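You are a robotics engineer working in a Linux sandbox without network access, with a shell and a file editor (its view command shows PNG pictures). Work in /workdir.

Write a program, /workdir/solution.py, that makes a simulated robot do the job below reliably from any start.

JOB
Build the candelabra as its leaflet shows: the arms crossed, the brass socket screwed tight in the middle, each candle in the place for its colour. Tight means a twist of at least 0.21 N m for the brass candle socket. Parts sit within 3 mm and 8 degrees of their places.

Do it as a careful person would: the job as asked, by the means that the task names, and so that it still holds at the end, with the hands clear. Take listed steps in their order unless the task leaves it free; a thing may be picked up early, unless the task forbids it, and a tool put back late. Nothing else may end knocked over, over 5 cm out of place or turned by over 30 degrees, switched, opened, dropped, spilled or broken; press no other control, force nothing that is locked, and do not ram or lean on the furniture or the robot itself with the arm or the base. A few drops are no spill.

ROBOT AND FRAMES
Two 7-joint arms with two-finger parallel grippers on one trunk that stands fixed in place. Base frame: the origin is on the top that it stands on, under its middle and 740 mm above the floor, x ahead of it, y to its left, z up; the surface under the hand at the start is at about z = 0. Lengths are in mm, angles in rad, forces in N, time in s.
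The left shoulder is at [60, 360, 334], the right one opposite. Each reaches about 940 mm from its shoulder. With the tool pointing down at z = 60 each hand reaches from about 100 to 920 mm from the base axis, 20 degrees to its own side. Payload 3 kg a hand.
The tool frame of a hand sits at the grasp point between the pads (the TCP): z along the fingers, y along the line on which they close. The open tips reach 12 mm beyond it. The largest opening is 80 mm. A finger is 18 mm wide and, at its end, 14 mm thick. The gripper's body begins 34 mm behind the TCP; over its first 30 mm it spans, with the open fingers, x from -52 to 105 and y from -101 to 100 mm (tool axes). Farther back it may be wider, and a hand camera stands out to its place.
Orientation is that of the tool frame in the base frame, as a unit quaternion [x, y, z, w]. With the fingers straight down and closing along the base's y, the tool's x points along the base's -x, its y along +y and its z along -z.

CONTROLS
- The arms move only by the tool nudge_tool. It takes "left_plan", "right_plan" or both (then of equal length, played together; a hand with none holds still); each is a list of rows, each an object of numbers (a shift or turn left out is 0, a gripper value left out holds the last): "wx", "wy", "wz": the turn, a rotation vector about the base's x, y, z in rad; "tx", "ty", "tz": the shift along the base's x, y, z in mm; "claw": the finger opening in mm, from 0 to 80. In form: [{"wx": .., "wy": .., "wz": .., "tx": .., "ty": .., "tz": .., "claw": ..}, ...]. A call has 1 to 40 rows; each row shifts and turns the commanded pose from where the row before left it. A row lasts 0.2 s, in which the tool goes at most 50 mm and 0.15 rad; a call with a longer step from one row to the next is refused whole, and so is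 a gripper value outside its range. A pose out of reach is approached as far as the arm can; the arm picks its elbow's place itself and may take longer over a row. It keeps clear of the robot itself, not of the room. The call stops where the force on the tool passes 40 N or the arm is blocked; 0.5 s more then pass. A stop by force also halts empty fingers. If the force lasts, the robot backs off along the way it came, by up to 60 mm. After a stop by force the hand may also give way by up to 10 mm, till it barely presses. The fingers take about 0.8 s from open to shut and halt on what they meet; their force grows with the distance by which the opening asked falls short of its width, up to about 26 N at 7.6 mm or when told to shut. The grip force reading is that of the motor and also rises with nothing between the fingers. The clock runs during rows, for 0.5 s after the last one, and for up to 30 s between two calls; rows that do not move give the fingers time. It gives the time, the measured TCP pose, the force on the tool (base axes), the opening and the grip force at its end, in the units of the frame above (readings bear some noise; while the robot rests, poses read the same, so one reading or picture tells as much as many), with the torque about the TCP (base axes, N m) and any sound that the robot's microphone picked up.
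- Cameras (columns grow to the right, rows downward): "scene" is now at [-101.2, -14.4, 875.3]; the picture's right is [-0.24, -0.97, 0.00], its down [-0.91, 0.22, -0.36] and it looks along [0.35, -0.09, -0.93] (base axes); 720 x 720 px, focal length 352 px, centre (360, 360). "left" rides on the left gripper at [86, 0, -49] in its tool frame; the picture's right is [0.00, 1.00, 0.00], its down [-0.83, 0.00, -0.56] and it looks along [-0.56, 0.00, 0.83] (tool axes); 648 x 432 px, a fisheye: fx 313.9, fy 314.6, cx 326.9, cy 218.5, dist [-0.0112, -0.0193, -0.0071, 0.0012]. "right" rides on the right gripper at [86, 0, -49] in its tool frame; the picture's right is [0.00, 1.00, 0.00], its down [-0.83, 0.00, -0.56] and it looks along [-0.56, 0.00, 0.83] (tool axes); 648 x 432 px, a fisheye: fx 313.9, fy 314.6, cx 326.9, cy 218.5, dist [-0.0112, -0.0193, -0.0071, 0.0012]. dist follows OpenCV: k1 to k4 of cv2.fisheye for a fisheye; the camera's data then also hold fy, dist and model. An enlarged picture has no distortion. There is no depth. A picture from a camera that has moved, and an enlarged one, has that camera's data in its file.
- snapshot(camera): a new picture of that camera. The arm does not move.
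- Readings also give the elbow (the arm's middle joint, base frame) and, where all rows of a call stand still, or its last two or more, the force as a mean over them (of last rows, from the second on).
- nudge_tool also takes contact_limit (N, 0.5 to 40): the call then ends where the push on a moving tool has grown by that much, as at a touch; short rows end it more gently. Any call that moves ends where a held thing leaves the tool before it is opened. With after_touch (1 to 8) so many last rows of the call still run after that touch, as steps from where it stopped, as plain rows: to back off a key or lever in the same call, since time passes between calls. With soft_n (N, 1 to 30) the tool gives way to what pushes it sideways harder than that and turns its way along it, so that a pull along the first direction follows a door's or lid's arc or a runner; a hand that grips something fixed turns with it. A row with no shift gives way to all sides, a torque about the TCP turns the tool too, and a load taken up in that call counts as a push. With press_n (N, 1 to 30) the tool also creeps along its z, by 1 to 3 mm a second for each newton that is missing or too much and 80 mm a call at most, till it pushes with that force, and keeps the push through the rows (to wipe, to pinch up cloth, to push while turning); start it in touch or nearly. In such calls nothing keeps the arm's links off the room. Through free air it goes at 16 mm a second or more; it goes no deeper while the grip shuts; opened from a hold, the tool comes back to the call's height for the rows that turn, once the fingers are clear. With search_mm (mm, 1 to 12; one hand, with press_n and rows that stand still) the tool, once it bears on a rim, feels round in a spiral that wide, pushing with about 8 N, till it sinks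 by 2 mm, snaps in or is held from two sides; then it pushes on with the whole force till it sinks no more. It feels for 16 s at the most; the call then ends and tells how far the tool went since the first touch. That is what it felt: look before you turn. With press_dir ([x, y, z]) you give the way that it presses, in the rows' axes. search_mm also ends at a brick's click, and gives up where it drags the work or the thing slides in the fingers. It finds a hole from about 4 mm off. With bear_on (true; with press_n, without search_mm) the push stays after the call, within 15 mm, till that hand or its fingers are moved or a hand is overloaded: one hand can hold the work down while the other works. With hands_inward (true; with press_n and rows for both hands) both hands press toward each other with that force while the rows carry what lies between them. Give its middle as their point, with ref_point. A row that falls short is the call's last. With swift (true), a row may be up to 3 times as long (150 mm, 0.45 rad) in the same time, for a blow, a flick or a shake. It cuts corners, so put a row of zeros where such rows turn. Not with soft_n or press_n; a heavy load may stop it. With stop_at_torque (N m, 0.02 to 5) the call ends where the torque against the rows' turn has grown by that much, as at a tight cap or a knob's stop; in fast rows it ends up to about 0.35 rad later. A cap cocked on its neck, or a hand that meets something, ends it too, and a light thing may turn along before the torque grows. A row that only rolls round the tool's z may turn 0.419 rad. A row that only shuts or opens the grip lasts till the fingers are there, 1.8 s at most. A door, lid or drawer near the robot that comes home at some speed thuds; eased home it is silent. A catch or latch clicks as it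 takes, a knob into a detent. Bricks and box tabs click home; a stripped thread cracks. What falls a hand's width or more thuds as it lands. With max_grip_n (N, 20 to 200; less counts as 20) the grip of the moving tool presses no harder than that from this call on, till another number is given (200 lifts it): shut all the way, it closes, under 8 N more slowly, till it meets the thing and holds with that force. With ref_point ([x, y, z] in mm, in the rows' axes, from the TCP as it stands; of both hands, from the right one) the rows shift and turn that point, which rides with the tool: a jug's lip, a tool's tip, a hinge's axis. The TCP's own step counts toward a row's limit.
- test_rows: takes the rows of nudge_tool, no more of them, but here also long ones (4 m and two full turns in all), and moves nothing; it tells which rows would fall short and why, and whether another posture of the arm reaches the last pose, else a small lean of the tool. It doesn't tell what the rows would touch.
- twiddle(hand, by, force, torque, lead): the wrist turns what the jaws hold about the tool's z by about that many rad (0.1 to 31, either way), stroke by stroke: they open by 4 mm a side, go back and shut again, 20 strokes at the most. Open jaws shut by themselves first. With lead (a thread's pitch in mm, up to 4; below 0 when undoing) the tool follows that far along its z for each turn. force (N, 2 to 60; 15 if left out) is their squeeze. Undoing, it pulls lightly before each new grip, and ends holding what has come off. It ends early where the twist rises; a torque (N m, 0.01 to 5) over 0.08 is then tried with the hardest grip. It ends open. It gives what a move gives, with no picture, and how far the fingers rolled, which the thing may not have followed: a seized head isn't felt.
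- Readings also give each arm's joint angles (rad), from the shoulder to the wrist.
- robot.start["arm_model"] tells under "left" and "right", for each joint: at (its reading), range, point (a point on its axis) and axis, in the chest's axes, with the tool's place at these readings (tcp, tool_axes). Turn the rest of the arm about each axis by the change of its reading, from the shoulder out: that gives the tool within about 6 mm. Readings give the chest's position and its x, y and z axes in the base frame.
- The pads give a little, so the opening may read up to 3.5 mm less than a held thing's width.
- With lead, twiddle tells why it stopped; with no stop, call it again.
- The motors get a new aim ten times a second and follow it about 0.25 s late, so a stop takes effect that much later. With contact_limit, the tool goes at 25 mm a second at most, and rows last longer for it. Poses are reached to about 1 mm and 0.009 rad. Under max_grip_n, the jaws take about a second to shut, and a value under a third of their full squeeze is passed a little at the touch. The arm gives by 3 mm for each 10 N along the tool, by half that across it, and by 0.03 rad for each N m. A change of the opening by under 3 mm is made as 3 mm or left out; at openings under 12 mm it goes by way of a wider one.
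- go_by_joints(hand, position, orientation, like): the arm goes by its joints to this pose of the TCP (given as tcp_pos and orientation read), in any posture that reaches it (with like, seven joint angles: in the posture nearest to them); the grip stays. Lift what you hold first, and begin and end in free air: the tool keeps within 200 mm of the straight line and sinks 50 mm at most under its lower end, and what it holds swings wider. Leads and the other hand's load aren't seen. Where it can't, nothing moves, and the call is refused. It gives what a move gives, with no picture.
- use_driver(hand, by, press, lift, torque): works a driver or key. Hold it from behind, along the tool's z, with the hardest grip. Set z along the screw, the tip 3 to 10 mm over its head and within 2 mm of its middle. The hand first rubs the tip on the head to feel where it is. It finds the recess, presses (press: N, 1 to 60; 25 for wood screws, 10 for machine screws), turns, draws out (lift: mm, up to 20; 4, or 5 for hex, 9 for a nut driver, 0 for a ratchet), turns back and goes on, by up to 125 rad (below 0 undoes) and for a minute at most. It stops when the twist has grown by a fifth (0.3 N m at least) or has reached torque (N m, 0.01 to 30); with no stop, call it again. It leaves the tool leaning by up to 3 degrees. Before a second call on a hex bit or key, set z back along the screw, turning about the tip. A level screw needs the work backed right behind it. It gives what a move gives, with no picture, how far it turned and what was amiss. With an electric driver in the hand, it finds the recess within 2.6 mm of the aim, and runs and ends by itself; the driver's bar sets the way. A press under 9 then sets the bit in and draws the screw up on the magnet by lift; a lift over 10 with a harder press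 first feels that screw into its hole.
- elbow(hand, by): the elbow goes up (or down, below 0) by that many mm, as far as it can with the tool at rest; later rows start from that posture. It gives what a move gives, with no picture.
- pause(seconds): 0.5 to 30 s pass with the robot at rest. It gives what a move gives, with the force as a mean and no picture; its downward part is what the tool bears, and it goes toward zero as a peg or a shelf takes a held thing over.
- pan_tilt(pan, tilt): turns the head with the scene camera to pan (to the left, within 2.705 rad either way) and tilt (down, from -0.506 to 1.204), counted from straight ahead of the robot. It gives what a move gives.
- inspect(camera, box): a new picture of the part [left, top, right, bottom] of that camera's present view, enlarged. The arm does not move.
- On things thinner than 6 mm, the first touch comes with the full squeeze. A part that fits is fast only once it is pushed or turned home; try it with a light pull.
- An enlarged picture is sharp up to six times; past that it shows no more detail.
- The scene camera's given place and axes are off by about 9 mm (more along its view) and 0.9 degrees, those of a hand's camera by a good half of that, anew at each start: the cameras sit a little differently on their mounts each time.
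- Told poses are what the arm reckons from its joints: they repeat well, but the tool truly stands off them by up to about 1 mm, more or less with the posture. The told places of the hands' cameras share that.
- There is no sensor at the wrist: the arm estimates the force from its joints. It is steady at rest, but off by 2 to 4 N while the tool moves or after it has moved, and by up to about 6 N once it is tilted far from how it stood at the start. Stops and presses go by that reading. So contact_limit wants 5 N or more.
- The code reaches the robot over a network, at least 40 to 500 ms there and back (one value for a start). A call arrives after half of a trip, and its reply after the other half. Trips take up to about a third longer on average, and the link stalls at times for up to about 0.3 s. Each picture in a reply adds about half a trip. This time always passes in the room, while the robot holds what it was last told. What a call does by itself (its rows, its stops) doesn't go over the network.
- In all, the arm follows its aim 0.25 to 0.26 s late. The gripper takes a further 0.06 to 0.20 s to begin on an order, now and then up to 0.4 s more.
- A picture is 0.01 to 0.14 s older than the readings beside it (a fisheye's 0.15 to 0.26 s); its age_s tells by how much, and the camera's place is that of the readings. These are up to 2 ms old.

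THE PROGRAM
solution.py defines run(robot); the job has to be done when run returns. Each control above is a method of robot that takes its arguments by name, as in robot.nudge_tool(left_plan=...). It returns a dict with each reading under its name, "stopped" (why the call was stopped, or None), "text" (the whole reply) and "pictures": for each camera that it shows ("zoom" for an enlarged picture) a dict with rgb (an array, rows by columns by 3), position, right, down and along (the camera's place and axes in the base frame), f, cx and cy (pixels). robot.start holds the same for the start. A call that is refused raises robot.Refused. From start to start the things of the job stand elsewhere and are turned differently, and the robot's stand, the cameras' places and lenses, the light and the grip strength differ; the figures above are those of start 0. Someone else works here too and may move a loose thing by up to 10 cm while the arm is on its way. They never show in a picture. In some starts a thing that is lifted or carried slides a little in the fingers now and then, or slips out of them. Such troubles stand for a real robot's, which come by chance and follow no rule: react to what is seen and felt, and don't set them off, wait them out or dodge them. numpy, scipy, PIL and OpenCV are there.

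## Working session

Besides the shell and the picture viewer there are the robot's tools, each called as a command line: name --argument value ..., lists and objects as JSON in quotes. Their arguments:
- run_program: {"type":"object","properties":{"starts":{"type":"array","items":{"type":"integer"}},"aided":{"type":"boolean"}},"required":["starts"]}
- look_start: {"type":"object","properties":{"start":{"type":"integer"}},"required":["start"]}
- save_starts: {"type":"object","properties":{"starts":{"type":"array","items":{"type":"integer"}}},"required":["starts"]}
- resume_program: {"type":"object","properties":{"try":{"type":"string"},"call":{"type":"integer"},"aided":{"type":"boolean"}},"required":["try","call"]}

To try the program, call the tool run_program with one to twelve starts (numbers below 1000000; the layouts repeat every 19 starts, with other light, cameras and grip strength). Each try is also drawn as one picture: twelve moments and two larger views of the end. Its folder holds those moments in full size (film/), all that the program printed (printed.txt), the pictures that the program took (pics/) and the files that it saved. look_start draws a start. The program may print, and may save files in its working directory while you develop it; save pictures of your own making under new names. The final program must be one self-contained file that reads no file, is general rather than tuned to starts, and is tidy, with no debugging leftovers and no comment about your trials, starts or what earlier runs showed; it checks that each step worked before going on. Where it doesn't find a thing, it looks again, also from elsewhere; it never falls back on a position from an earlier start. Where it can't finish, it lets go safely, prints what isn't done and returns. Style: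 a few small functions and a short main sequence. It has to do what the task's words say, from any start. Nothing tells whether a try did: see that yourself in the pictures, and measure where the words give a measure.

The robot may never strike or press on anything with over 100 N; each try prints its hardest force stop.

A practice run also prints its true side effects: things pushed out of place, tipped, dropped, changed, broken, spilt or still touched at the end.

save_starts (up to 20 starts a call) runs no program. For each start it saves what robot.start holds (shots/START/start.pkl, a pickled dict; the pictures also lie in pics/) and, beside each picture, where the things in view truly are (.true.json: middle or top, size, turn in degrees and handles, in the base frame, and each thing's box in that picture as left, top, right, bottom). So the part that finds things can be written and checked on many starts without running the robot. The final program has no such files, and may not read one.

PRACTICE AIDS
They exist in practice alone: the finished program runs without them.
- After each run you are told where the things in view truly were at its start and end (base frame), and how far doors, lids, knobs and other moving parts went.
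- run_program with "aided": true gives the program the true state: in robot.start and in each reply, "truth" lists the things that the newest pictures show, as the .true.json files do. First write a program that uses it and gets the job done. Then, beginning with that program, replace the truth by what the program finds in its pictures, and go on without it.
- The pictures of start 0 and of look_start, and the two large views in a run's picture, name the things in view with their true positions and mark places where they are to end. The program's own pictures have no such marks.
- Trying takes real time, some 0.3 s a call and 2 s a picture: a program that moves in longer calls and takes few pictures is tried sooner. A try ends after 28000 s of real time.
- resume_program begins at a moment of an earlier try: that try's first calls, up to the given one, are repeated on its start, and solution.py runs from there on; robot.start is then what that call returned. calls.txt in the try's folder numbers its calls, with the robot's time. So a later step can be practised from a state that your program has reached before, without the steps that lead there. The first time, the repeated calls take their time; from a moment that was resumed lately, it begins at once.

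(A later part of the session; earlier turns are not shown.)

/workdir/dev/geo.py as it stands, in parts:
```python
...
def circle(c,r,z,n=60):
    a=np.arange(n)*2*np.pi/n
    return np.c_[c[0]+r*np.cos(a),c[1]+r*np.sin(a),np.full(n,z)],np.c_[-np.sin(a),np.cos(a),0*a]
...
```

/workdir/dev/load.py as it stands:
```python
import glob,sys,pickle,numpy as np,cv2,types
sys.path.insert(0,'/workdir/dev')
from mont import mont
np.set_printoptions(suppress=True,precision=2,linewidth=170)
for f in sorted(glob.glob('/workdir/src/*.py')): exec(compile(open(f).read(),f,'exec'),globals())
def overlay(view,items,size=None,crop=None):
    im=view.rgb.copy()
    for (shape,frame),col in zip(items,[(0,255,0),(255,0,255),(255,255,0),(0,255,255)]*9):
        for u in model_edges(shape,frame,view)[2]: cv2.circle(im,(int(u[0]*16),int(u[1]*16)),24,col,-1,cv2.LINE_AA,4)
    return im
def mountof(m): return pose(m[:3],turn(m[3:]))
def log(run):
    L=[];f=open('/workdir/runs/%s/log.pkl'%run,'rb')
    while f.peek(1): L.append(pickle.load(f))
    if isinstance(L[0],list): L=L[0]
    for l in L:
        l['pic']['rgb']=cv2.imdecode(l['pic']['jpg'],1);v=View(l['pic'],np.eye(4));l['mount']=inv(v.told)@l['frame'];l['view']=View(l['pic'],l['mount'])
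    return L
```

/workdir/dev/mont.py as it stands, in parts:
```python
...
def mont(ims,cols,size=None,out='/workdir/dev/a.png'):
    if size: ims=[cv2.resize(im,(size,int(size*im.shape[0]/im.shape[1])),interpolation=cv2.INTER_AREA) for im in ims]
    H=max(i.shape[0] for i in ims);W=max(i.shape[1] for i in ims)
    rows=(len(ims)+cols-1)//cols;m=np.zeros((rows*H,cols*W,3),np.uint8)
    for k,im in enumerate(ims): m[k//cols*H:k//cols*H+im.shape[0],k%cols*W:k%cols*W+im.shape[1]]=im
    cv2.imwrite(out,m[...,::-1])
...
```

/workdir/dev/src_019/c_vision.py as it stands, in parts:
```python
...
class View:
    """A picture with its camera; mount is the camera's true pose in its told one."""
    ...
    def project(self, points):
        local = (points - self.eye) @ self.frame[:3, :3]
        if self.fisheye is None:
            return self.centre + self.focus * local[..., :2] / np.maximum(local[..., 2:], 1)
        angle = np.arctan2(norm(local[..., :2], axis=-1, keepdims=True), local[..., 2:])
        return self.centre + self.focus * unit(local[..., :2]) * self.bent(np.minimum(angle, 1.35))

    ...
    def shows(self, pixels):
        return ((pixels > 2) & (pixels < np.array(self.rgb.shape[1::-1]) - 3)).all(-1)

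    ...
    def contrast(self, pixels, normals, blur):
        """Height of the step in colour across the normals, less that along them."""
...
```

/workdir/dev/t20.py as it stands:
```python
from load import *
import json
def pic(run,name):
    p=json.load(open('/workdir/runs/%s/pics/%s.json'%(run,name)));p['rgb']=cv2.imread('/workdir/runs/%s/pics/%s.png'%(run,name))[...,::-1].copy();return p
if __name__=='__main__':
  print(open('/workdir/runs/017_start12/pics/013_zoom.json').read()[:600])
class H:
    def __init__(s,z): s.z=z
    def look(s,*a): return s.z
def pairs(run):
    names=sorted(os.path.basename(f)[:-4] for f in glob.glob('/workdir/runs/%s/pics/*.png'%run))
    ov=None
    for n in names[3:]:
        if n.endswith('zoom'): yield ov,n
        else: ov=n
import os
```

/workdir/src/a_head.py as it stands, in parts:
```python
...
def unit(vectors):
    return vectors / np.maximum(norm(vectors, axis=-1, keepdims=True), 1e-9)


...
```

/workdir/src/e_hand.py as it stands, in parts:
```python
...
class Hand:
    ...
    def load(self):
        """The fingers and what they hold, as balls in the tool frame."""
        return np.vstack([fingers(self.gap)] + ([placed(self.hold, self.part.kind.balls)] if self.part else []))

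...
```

View /workdir/dev/a.png

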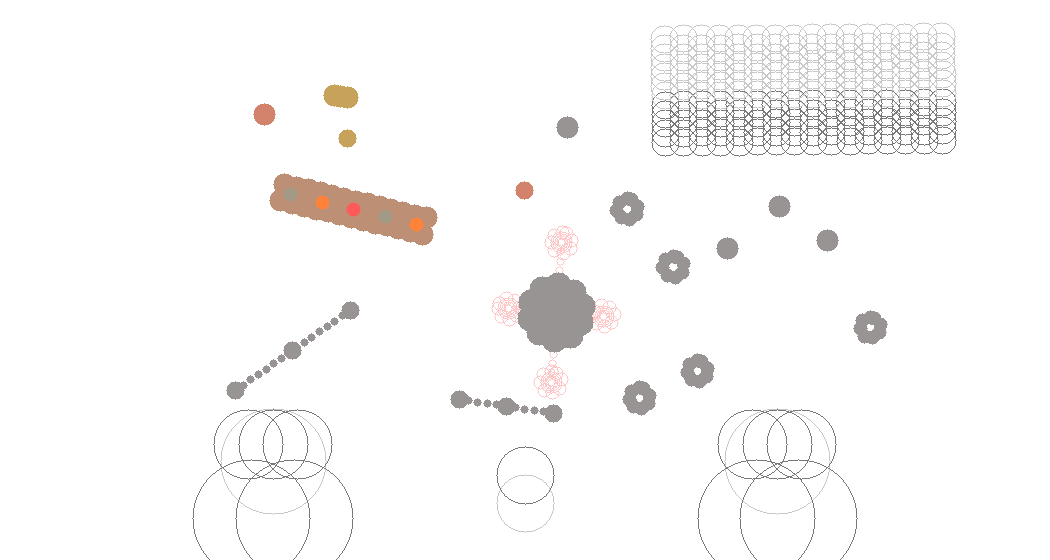

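```bash
cd /workdir/dev; cat > t34.py <<'E'
from t20 import *
run='021_start49';st=pickle.load(open('/workdir/runs/%s/ck/108.pkl'%run,'rb'))
names=[os.path.basename(f)[:-4] for f in sorted(glob.glob('/workdir/runs/%s/pics/*_left.png'%run))];print(names)
ims=[]
for n in names[:1]+names[1:2]+names[3:5]:
    v=View(pic(run,n),st['hands'][1]['mount']);im=cv2.resize(v.rgb,None,fx=1.1,fy=1.1)
    for z,c in((0,(0,255,0)),(100,(255,255,0))):
        for u in v.project(np.array([(678,y,z) for y in range(-200,700,15)]))*1.1: cv2.circle(im,(int(u[0]),int(u[1])),1,c,-1)
    ims.append(im)
mont(ims,2)
E
python t34.py
```

```text
['000_left', '122_left', '190_left', '397_left', '403_left', '407_left', '437_left', '442_left', '446_left', '525_left', '549_left', '552_left', '555_left']
```

View /workdir/dev/a.png

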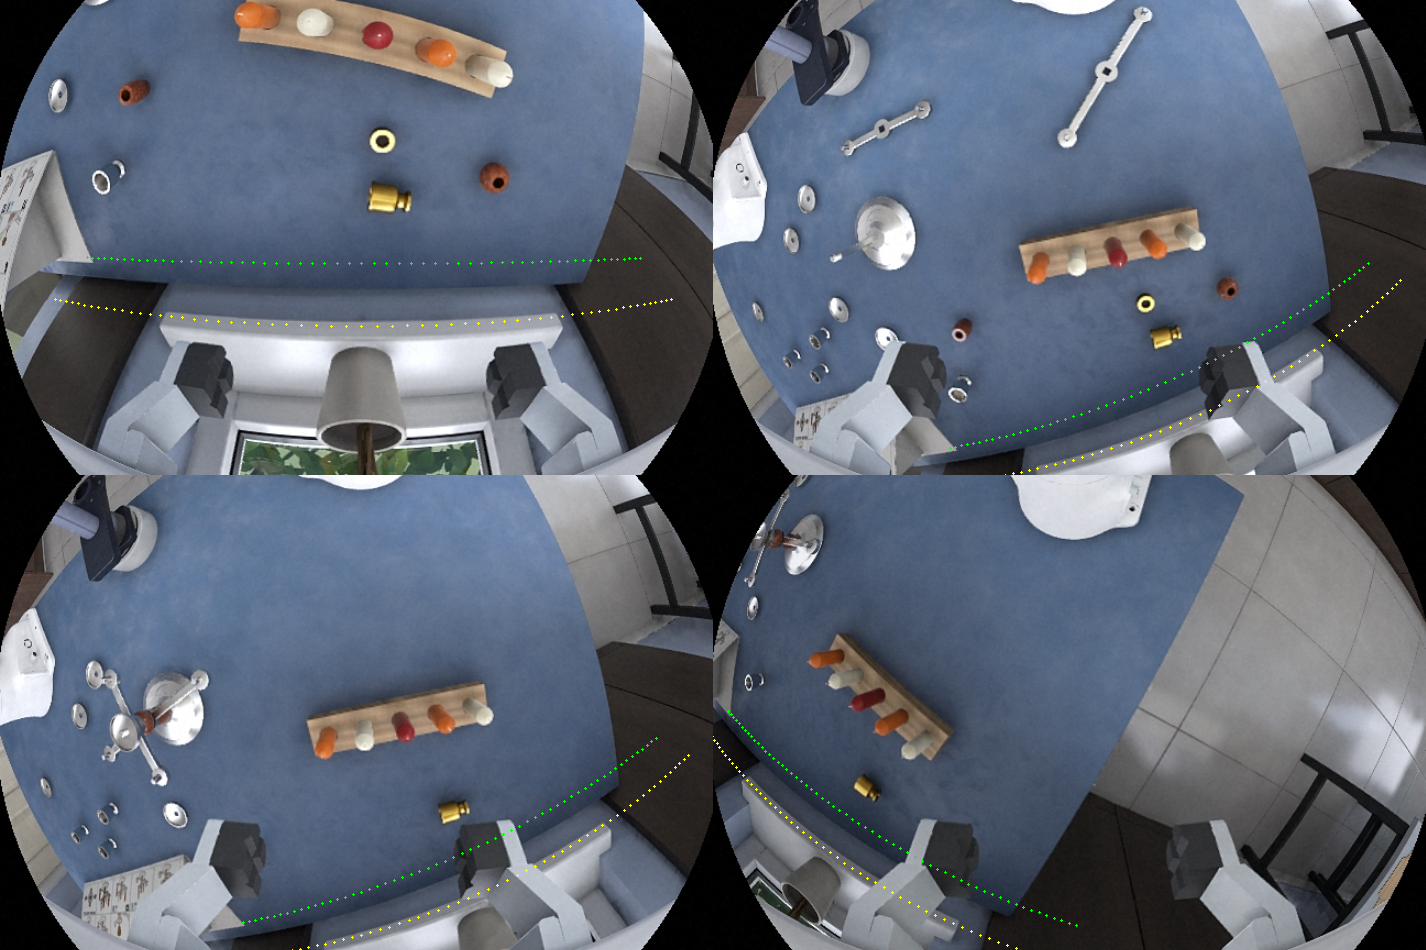

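```bash
cd /workdir/dev; cat > t34.py <<'E'
from t20 import *
run='021_start49';st=pickle.load(open('/workdir/runs/%s/ck/108.pkl'%run,'rb'))
names=[os.path.basename(f)[:-4] for f in sorted(glob.glob('/workdir/runs/%s/pics/*_left.png'%run))]
V=[View(pic(run,n),st['hands'][1]['mount']) for n in names]
print([v.eye.round() for v in V])
xs=np.arange(650,740,1.);zs=np.arange(-10,220,1.);S=np.zeros((len(zs),len(xs)))
ys=np.arange(60,420,12.)
for v in V:
    P=np.stack(np.broadcast_arrays(xs[None,:,None],ys[None,None,:],zs[:,None,None]),-1).reshape(-1,len(ys),3)
    u=v.project(P);n=unit(v.project(P+(0,1,0))-u)[...,::-1]*(1,-1);c=v.contrast(u,n,.8)*v.shows(u)
    S+=(c/(c+15)).mean(1).reshape(S.shape)
for _ in range(6):
    i,j=np.unravel_index(S.argmax(),S.shape);print(xs[j],zs[i],S[i,j].round(2));S[max(i-14,0):i+15,max(j-9,0):j+10]=0
E
python t34.py
```

```text
[array([421., 234., 327.]), array([300., 248., 442.]), array([301., 249., 441.]), array([301., 249., 442.]), array([231., 451., 442.]), array([131., 229., 442.]), array([398., 311., 442.]), array([241., 567., 442.]), array([245., 220., 442.]), array([312., 134., 441.]), array([398., 311., 442.]), array([241., 566., 441.]), array([245., 219., 442.])]
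712.0 62.0 6.44
702.0 71.0 6.17
722.0 52.0 6.09
706.0 90.0 5.72
716.0 86.0 5.6
696.0 101.0 5.5
```

```bash
cd /workdir; wc -l src/*; cat src/a_head* src/b_shapes* src/c_vision*
```

```text
   95 src/a_head.py
  114 src/b_shapes.py
  146 src/c_vision.py
  152 src/d_arms.py
  133 src/e_hand.py
  102 src/f_parts.py
  363 src/g_cell.py
  248 src/h_work.py
  214 src/i_survey.py
   34 src/j_calibrate.py
  142 src/k_main.py
 1743 total
"""Builds the candelabra of the leaflet with two arms and their hand cameras.

Lengths are in mm, angles in rad. A pose is a 4 x 4 matrix in the base frame.
"""
from collections import Counter
from copy import copy
from dataclasses import dataclass
from itertools import accumulate, chain as concatenated, groupby, islice, product

import cv2
import numpy as np
from numpy.linalg import inv, norm
from scipy.optimize import least_squares
from scipy.sparse.csgraph import dijkstra
from scipy.spatial.distance import cdist
from scipy.spatial.transform import Rotation


class Setback(Exception):
    """A step went wrong in a way that another try may mend."""


# ---------------------------------------------------------------- geometry

def pose(at=(0, 0, 0), axes=np.eye(3)):
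    result = np.eye(4)
    result[:3, :3], result[:3, 3] = axes, at
    return result


def turn(vector):
    return Rotation.from_rotvec(vector).as_matrix()


def about(axis, angle):
    """Rotation matrices about x (0), y (1) or z (2), for one angle or many."""
    i, j = (axis + 1) % 3, (axis + 2) % 3
    result = np.zeros(np.shape(angle) + (3, 3))
    result[..., axis, axis] = 1
    result[..., i, i] = result[..., j, j] = np.cos(angle)
    result[..., j, i], result[..., i, j] = np.sin(angle), -np.sin(angle)
    return result


def upright(at, yaw=0.0):
    return pose(at, about(2, yaw))


def shifted(frame, by):
    return pose(frame[:3, 3] + by, frame[:3, :3])


def raised(frame, by):
    return shifted(frame, (0, 0, by))


def rolled(frame, by):
    return pose(frame[:3, 3], about(2, by) @ frame[:3, :3])


def carry(frame, points):
    return np.asarray(points) @ frame[:3, :3].T + frame[:3, 3]


def yaw_of(frame):
    return bearing(frame[:, 0])


def bearing(vector):
    return np.arctan2(vector[1], vector[0])


def lean_of(frame):
    return np.arccos(np.clip(frame[2, 2], -1, 1))


def unit(vectors):
    return vectors / np.maximum(norm(vectors, axis=-1, keepdims=True), 1e-9)


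def difference(start, end):
    """The shift and the rotation vector that take one pose to another."""
    return np.r_[end[:3, 3] - start[:3, 3], Rotation.from_matrix(end[:3, :3] @ start[:3, :3].T).as_rotvec()]


def label(frame):
    return (np.round(frame, 2) + 0.0).tobytes()


def grid(reach, step):
    """Offsets on a lattice; reach and step hold one value for each axis."""
    axes = [s * np.arange(-round(r / s), round(r / s) + 1) for r, s in np.broadcast(reach, step)]
    return np.stack(np.meshgrid(*axes), -1).reshape(-1, len(axes))


# ---------------------------------------------------------------- shapes of the parts

def ring(radius, z):
    """Points and tangents of a level circle."""
    angle = np.linspace(0, 2 * np.pi, int(np.clip(4 * radius, 24, 60)), endpoint=False)
    c, s = np.cos(angle), np.sin(angle)
    return np.c_[radius * c, radius * s, z + 0 * c], np.c_[-s, c, 0 * c]


def line(start, end):
    count = int(np.clip(norm(end - start), 8, 30))
    return np.linspace(start, end, count + 4)[2:-2], np.tile(unit(end - start), (count, 1))


def joined(edges):
    return tuple(map(np.vstack, zip(*edges)))


class Turned:
    """A round solid. Outside and bore are profiles of (radius, height); rims are its sharp circles."""

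    def __init__(self, outside, rims, bore=((0, 0),)):
        self.outside, self.bore = np.array(outside, float).T, np.array(bore, float).T
        self.rims = joined([ring(*rim) for rim in rims])

    def holds(self, points):
        radius, z = norm(points[..., :2], axis=-1), points[..., 2]
        outer = np.interp(z, *self.outside[::-1], left=0, right=0)
        return (radius < outer - 0.15) & (radius > np.interp(z, *self.bore[::-1]) - 0.01)

    def edges(self, eye):
        """The rims, and the outline where the lines of sight graze the solid."""
        z = np.linspace(*self.outside[1, [0, -1]], 26)[1:-1]
        below, radius, above = (np.interp(z + dz, *self.outside[::-1]) for dz in (-0.01, 0, 0.01))
        slope = (above - below) / 0.02
        cosine = (radius + slope * (eye[2] - z)) / max(norm(eye[:2]), 1e-6)
        z, radius, slope, cosine = (np.tile(v[abs(cosine) < 1], 2) for v in (z, radius, slope, cosine))
        angle = np.arctan2(eye[1], eye[0]) + np.arccos(cosine) * np.repeat([1, -1], len(z) // 2)
        points = np.c_[radius * np.cos(angle), radius * np.sin(angle), z]
        tangents = unit(np.cross(np.c_[np.cos(angle), np.sin(angle), -slope], eye - points))
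        return joined([self.rims, (points, tangents)])


class Block:
    """A box around the z axis. Only the edges of its top are looked for."""

    def __init__(self, length, width, bottom, top):
        self.low, self.high = np.array([-length / 2, -width / 2, bottom]), np.array([length / 2, width / 2, top])
        corners = self.high * np.array([(1, 1, 1), (-1, 1, 1), (-1, -1, 1), (1, -1, 1)])
        self.lines = joined(map(line, corners, np.roll(corners, 1, 0)))

    def holds(self, points):
        return ((points > self.low + 0.05) & (points < self.high - 0.05)).all(-1)

    def edges(self, eye):
        return self.lines


class Sheet:
    """A leaning sheet that stands on the y axis. Its bottom edge and the lower part of its sides are looked for."""

    def __init__(self, width, slant):
        left = np.array([0, width / 2, 0])
        self.lines = joined([line(left, 0 * left), line(-left, 0 * left), line(left, left + slant / 2), line(-left, slant / 2 - left)])

    def holds(self, points):
        return np.zeros(points.shape[:-1], bool)

    def edges(self, eye):
        return self.lines


class Compound:
    """Solids in a row, each given with its place along x."""

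    def __init__(self, *pieces):
        self.pieces = [(solid, np.array([x, 0, 0])) for solid, x in pieces]

    def holds(self, points):
        return np.any([solid.holds(points - at) for solid, at in self.pieces], 0)

    def edges(self, eye):
        found = [(solid.edges(eye - at), at) for solid, at in self.pieces]
        return joined([(points + at, tangents) for (points, tangents), at in found])


def socket_shape(cup, mouth):
    return Turned([(11.5, 0), (11.5, 3), (8, 6), (8, 11), (cup - 0.9, 15), (cup, 19), (cup, 36.3), (cup + 1, 38.5), (cup + 1, 40)],
                  [(11.5, 0), (11.5, 3), (8, 6), (4.2, 0), (cup - 0.9, 15), (cup + 1, 40), (mouth, 40)],
                  [(4.2, 0), (4.2, 14), (0, 14.1), (0, 18), (mouth - 1, 18.1), (mouth - 1, 38), (mouth, 40)])


def bead_shape(face, belly, height):
    z = np.linspace(0, height, 13)
    radius = np.sqrt(belly ** 2 - (belly ** 2 - face ** 2) * (2 * z / height - 1) ** 2)
    return Turned(np.c_[radius, z], product((face, 6.33), (0, height)), [(6.33, 0)])


def arm_shape(reach):
    return Compound((HUB, 0), (Block(9.7, 9.7, 5, 9), 0), (Block(2 * reach, 10.6, 0, 8.3), 0), (ARM_END, reach), (ARM_END, -reach))


BASE = Turned([(54.7, 0), (54.7, 5.7), (46, 11), (44.2, 13.6), (20, 22), (14, 26), (15, 29.5)], [(54.7, 5.7), (44.25, 13.6), (15, 29.5)])
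THREAD = Turned([(3.98, 120), (3.98, 132.3), (3, 134)], [(3, 134)])
HUB = Turned([(13.96, 0), (13.96, 9)], [(13.96, 0), (13.96, 9)])
PIN = Turned([(3.96, 3), (3.96, 14.3), (2.8, 16)], [(2.8, 16)])
ARM_END = Turned([(12, 0), (12, 8.2), (11.3, 9), (3.96, 9.01), (3.96, 23.3), (2.8, 25)], [(11.9, 0), (11.55, 8.6), (2.8, 25)])
DISH = Turned([(22.9, 0), (22.9, 9)], [(22.92, 9), (21.57, 9), (4.54, 3)], [(4.5, 0), (4.5, 3), (21.6, 3.5), (21.6, 9)])
RING = Turned([(11.9, 0), (11.9, 11.5), (11.45, 12)], [(11.87, 0.2), (11.44, 12), (6.81, 12)], [(6.4, 11.5), (6.81, 12)])
TAPER = Compound((Turned([(10.28, 0), (10.28, 77.9)], [(10.28, 0)]), 0), (Turned([(10.28, 77.9), (3.34, 90)], [(3.34, 90)]), 0),
                 (Turned([(0.63, 90), (0.63, 97.9)], [(0.63, 97.9)]), 0))
STEM = Compound((Block(8.82, 8.82, 29.5, 119.5), 0), (THREAD, 0))
SLANT = np.array([160, 0, 277])
LEAFLET = Sheet(425, SLANT)
# ---------------------------------------------------------------- fitting shapes to pictures

class View:
    """A picture with its camera; mount is the camera's true pose in its told one."""

    def __init__(self, picture, mount):
        axes = np.column_stack([picture['right'], picture['down'], picture['along']])
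        self.told = pose(picture['position'], Rotation.from_matrix(axes).as_matrix())
        self.frame = self.told @ mount
        self.eye = self.frame[:3, 3]
        self.rgb = picture['rgb']
        self.focus = np.array([picture['f'], picture.get('fy', picture['f'])])
        self.centre = np.array([picture['cx'], picture['cy']])
        self.fisheye = picture['dist'] if picture.get('model') == 'fisheye' else None
        self.blurs = {}
        self.cover = np.zeros((0, 4))

    def bent(self, angle):
        """Distance from the picture's centre, in focal lengths, of a ray at this angle."""
        if self.fisheye is None:
            return np.tan(np.minimum(angle, 1.5))
        return angle * (1 + sum(k * angle ** (2 * n + 2) for n, k in enumerate(self.fisheye)))

    def project(self, points):
        local = (points - self.eye) @ self.frame[:3, :3]
        if self.fisheye is None:
            return self.centre + self.focus * local[..., :2] / np.maximum(local[..., 2:], 1)
        angle = np.arctan2(norm(local[..., :2], axis=-1, keepdims=True), local[..., 2:])
        return self.centre + self.focus * unit(local[..., :2]) * self.bent(np.minimum(angle, 1.35))

    def rays(self, pixels):
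        flat = (pixels - self.centre) / self.focus
        angles = np.linspace(0, 1.35, 2000)
        angle = np.interp(norm(flat, axis=-1, keepdims=True), self.bent(angles), angles)
        return np.concatenate([unit(flat) * np.sin(angle), np.cos(angle)], -1) @ self.frame[:3, :3].T

    def on_level(self, pixels, z):
        rays = self.rays(pixels)
        return self.eye + rays * (z - self.eye[2]) / np.minimum(rays[..., 2:], -0.02)

    def shows(self, pixels):
        return ((pixels > 2) & (pixels < np.array(self.rgb.shape[1::-1]) - 3)).all(-1)

    def covered(self, points):
        """Marks the points that lie in or behind a ball of the cover."""
        rays, centres = unit(points - self.eye), self.cover[:, :3] - self.eye
        depth = np.clip(rays @ centres.T, 0, norm(points - self.eye, axis=1, keepdims=True))
        return (norm(depth[..., None] * rays[:, None] - centres, axis=2) < self.cover[:, 3]).any(1)

    def pixels_per_mm(self, point):
        return self.focus[0] / norm(point - self.eye)

    def edge_map(self, blur):
        """The structure tensor (xx, xy, yy) of the colours, scaled to the height of a step."""
        blur = round(max(blur, 0.8), 1)
        if blur not in self.blurs:
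            smooth = cv2.GaussianBlur(self.rgb.astype(np.float32), (0, 0), blur) * (1.25 * np.hypot(blur, 0.8))
            dx, dy = (cv2.Sobel(smooth, -1, a, 1 - a, ksize=1) for a in (1, 0))
            self.blurs[blur] = np.dstack([(a * b).mean(2) for a, b in ((dx, dx), (dx, dy), (dy, dy))])
        return self.blurs[blur]

    def contrast(self, pixels, normals, blur):
        """Height of the step in colour across the normals, less that along them."""
        maps = pixels.astype(np.float32)
        xx, xy, yy = cv2.split(cv2.remap(self.edge_map(blur), maps, None, cv2.INTER_LINEAR))
        nx, ny = normals[..., 0], normals[..., 1]
        across = np.maximum(xx * nx * nx + 2 * xy * nx * ny + yy * ny * ny, 0)
        return np.maximum(np.sqrt(across) - 1.5 * np.sqrt(np.maximum(xx + yy - across, 0)), 0)


def model_edges(shape, frame, view):
    """The shape's edges that the view shows: points, tangents, pixels and normals in the picture."""
    eye = carry(inv(frame), view.eye)
    points, tangents = shape.edges(eye)
    hidden = shape.holds(points[:, None] + np.geomspace(0.6, 90, 24)[:, None] * unit(eye - points)[:, None]).any(1)
    points, tangents = carry(frame, points[~hidden]), tangents[~hidden] @ frame[:3, :3].T
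    pixels = view.project(points)
    along = unit(view.project(points + 0.01 * tangents) - pixels)
    keep = view.shows(pixels) & ~view.covered(points)
    return points[keep], tangents[keep], pixels[keep], along[keep, ::-1] * (1, -1)


def likely_poses(shape, frames, view, offsets, blur_mm, count):
    """The few shifted frames whose edges fall best on edges of the picture."""
    peaks = []
    for frame in frames:
        points, _, _, normals = model_edges(shape, frame, view)
        if len(points) < 12:
            continue
        every = slice(None, None, len(points) // 120 + 1)
        blur = blur_mm * view.pixels_per_mm(frame[:3, 3])
        contrast = np.vstack([view.contrast(view.project(points[every] + some[:, None]), normals[every], blur)
                              for some in np.array_split(offsets, len(offsets) // 4000 + 1)])
        score = (contrast / (contrast + 15)).mean(1)
        for _ in range(count):
            best = score.argmax()
            peaks.append((score[best], shifted(frame, offsets[best])))
            score[norm(offsets - offsets[best], axis=1) <= 3 * blur_mm] = -1
    return [frame for score, frame in sorted(peaks, key=lambda peak: -peak[0])[:count] if score > 0]


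def edge_residuals(shape, frame, view, window):
    """For each model edge: its distance from the nearest strong edge, and how a move changes that."""
    points, tangents, pixels, normals = model_edges(shape, frame, view)
    if not len(points):
        return np.zeros(0), np.zeros((0, 6))
    scale = view.pixels_per_mm(frame[:3, 3])
    width = max(window * scale, 2)
    steps = np.linspace(-width, width, 25)
    contrast = view.contrast(pixels[:, None] + steps[:, None] * normals[:, None], normals[:, None], 0.12 * scale)
    before, here, after = contrast[:, :-2], contrast[:, 1:-1], contrast[:, 2:]
    merit = np.sqrt(here) * np.exp(-(steps[1:-1] / width) ** 2) * ((here >= before) & (here >= after) & (here > 6))
    pick = np.arange(len(points)), merit.argmax(1)
    bend = np.minimum(before - 2 * here + after, -1e-6)[pick]
    found = steps[pick[1] + 1] + (steps[1] - steps[0]) * np.clip(0.5 * (before - after)[pick] / bend, -1, 1)
    planes = unit(np.cross(view.rays(pixels + found[:, None] * normals), tangents))
    distance = np.where(merit[pick] > 0, ((points - view.eye) * planes).sum(1), 99)
    return distance, np.hstack([planes, np.cross(points - frame[:3, 3], planes)])


def refine(shape, frame, views, slack, axes=np.eye(3), coarse=()):
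    """Moves the frame till its edges fit. Slack tells how far it may shift along and turn about the axes."""
    freedom = np.kron(np.eye(2), axes) * slack
    grain = max(1.0, 4 / min(view.pixels_per_mm(frame[:3, 3]) for view in views))
    moved, weight = np.zeros(6), np.zeros(1)
    for window in grain * np.array([*coarse, 0.9, 0.7, 0.5, 0.4, 0.4]):
        distance, slope = map(np.concatenate, zip(*(edge_residuals(shape, frame, v, window) for v in views)))
        if len(distance) < 12:
            return frame, 0.0
        slope, step = slope @ freedom, np.zeros(6)
        for _ in range(3):
            weight = 1 / (1 + ((distance + slope @ step) / (0.4 * window)) ** 2) ** 2
            trust = weight / 0.3 ** 2
            step = -np.linalg.solve((slope.T * trust) @ slope + np.eye(6), slope.T @ (trust * distance) + moved)
        moved += step
        change = freedom @ step
        frame = pose(frame[:3, 3] + change[:3], turn(change[3:]) @ frame[:3, :3])
    return frame, weight.mean()


def fit(shape, frames, view, offsets, slack, axes=np.eye(3), blur_mm=0.4, coarse=()):
    """Searches the offsets from the frames for the shape. Gives its pose and the share of its edges seen."""
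    found = [refine(shape, frame, [view], slack, axes, coarse) for frame in likely_poses(shape, frames, view, offsets, blur_mm, 3)]
    return max(found, key=lambda result: result[1], default=(frames[0], 0.0))
```

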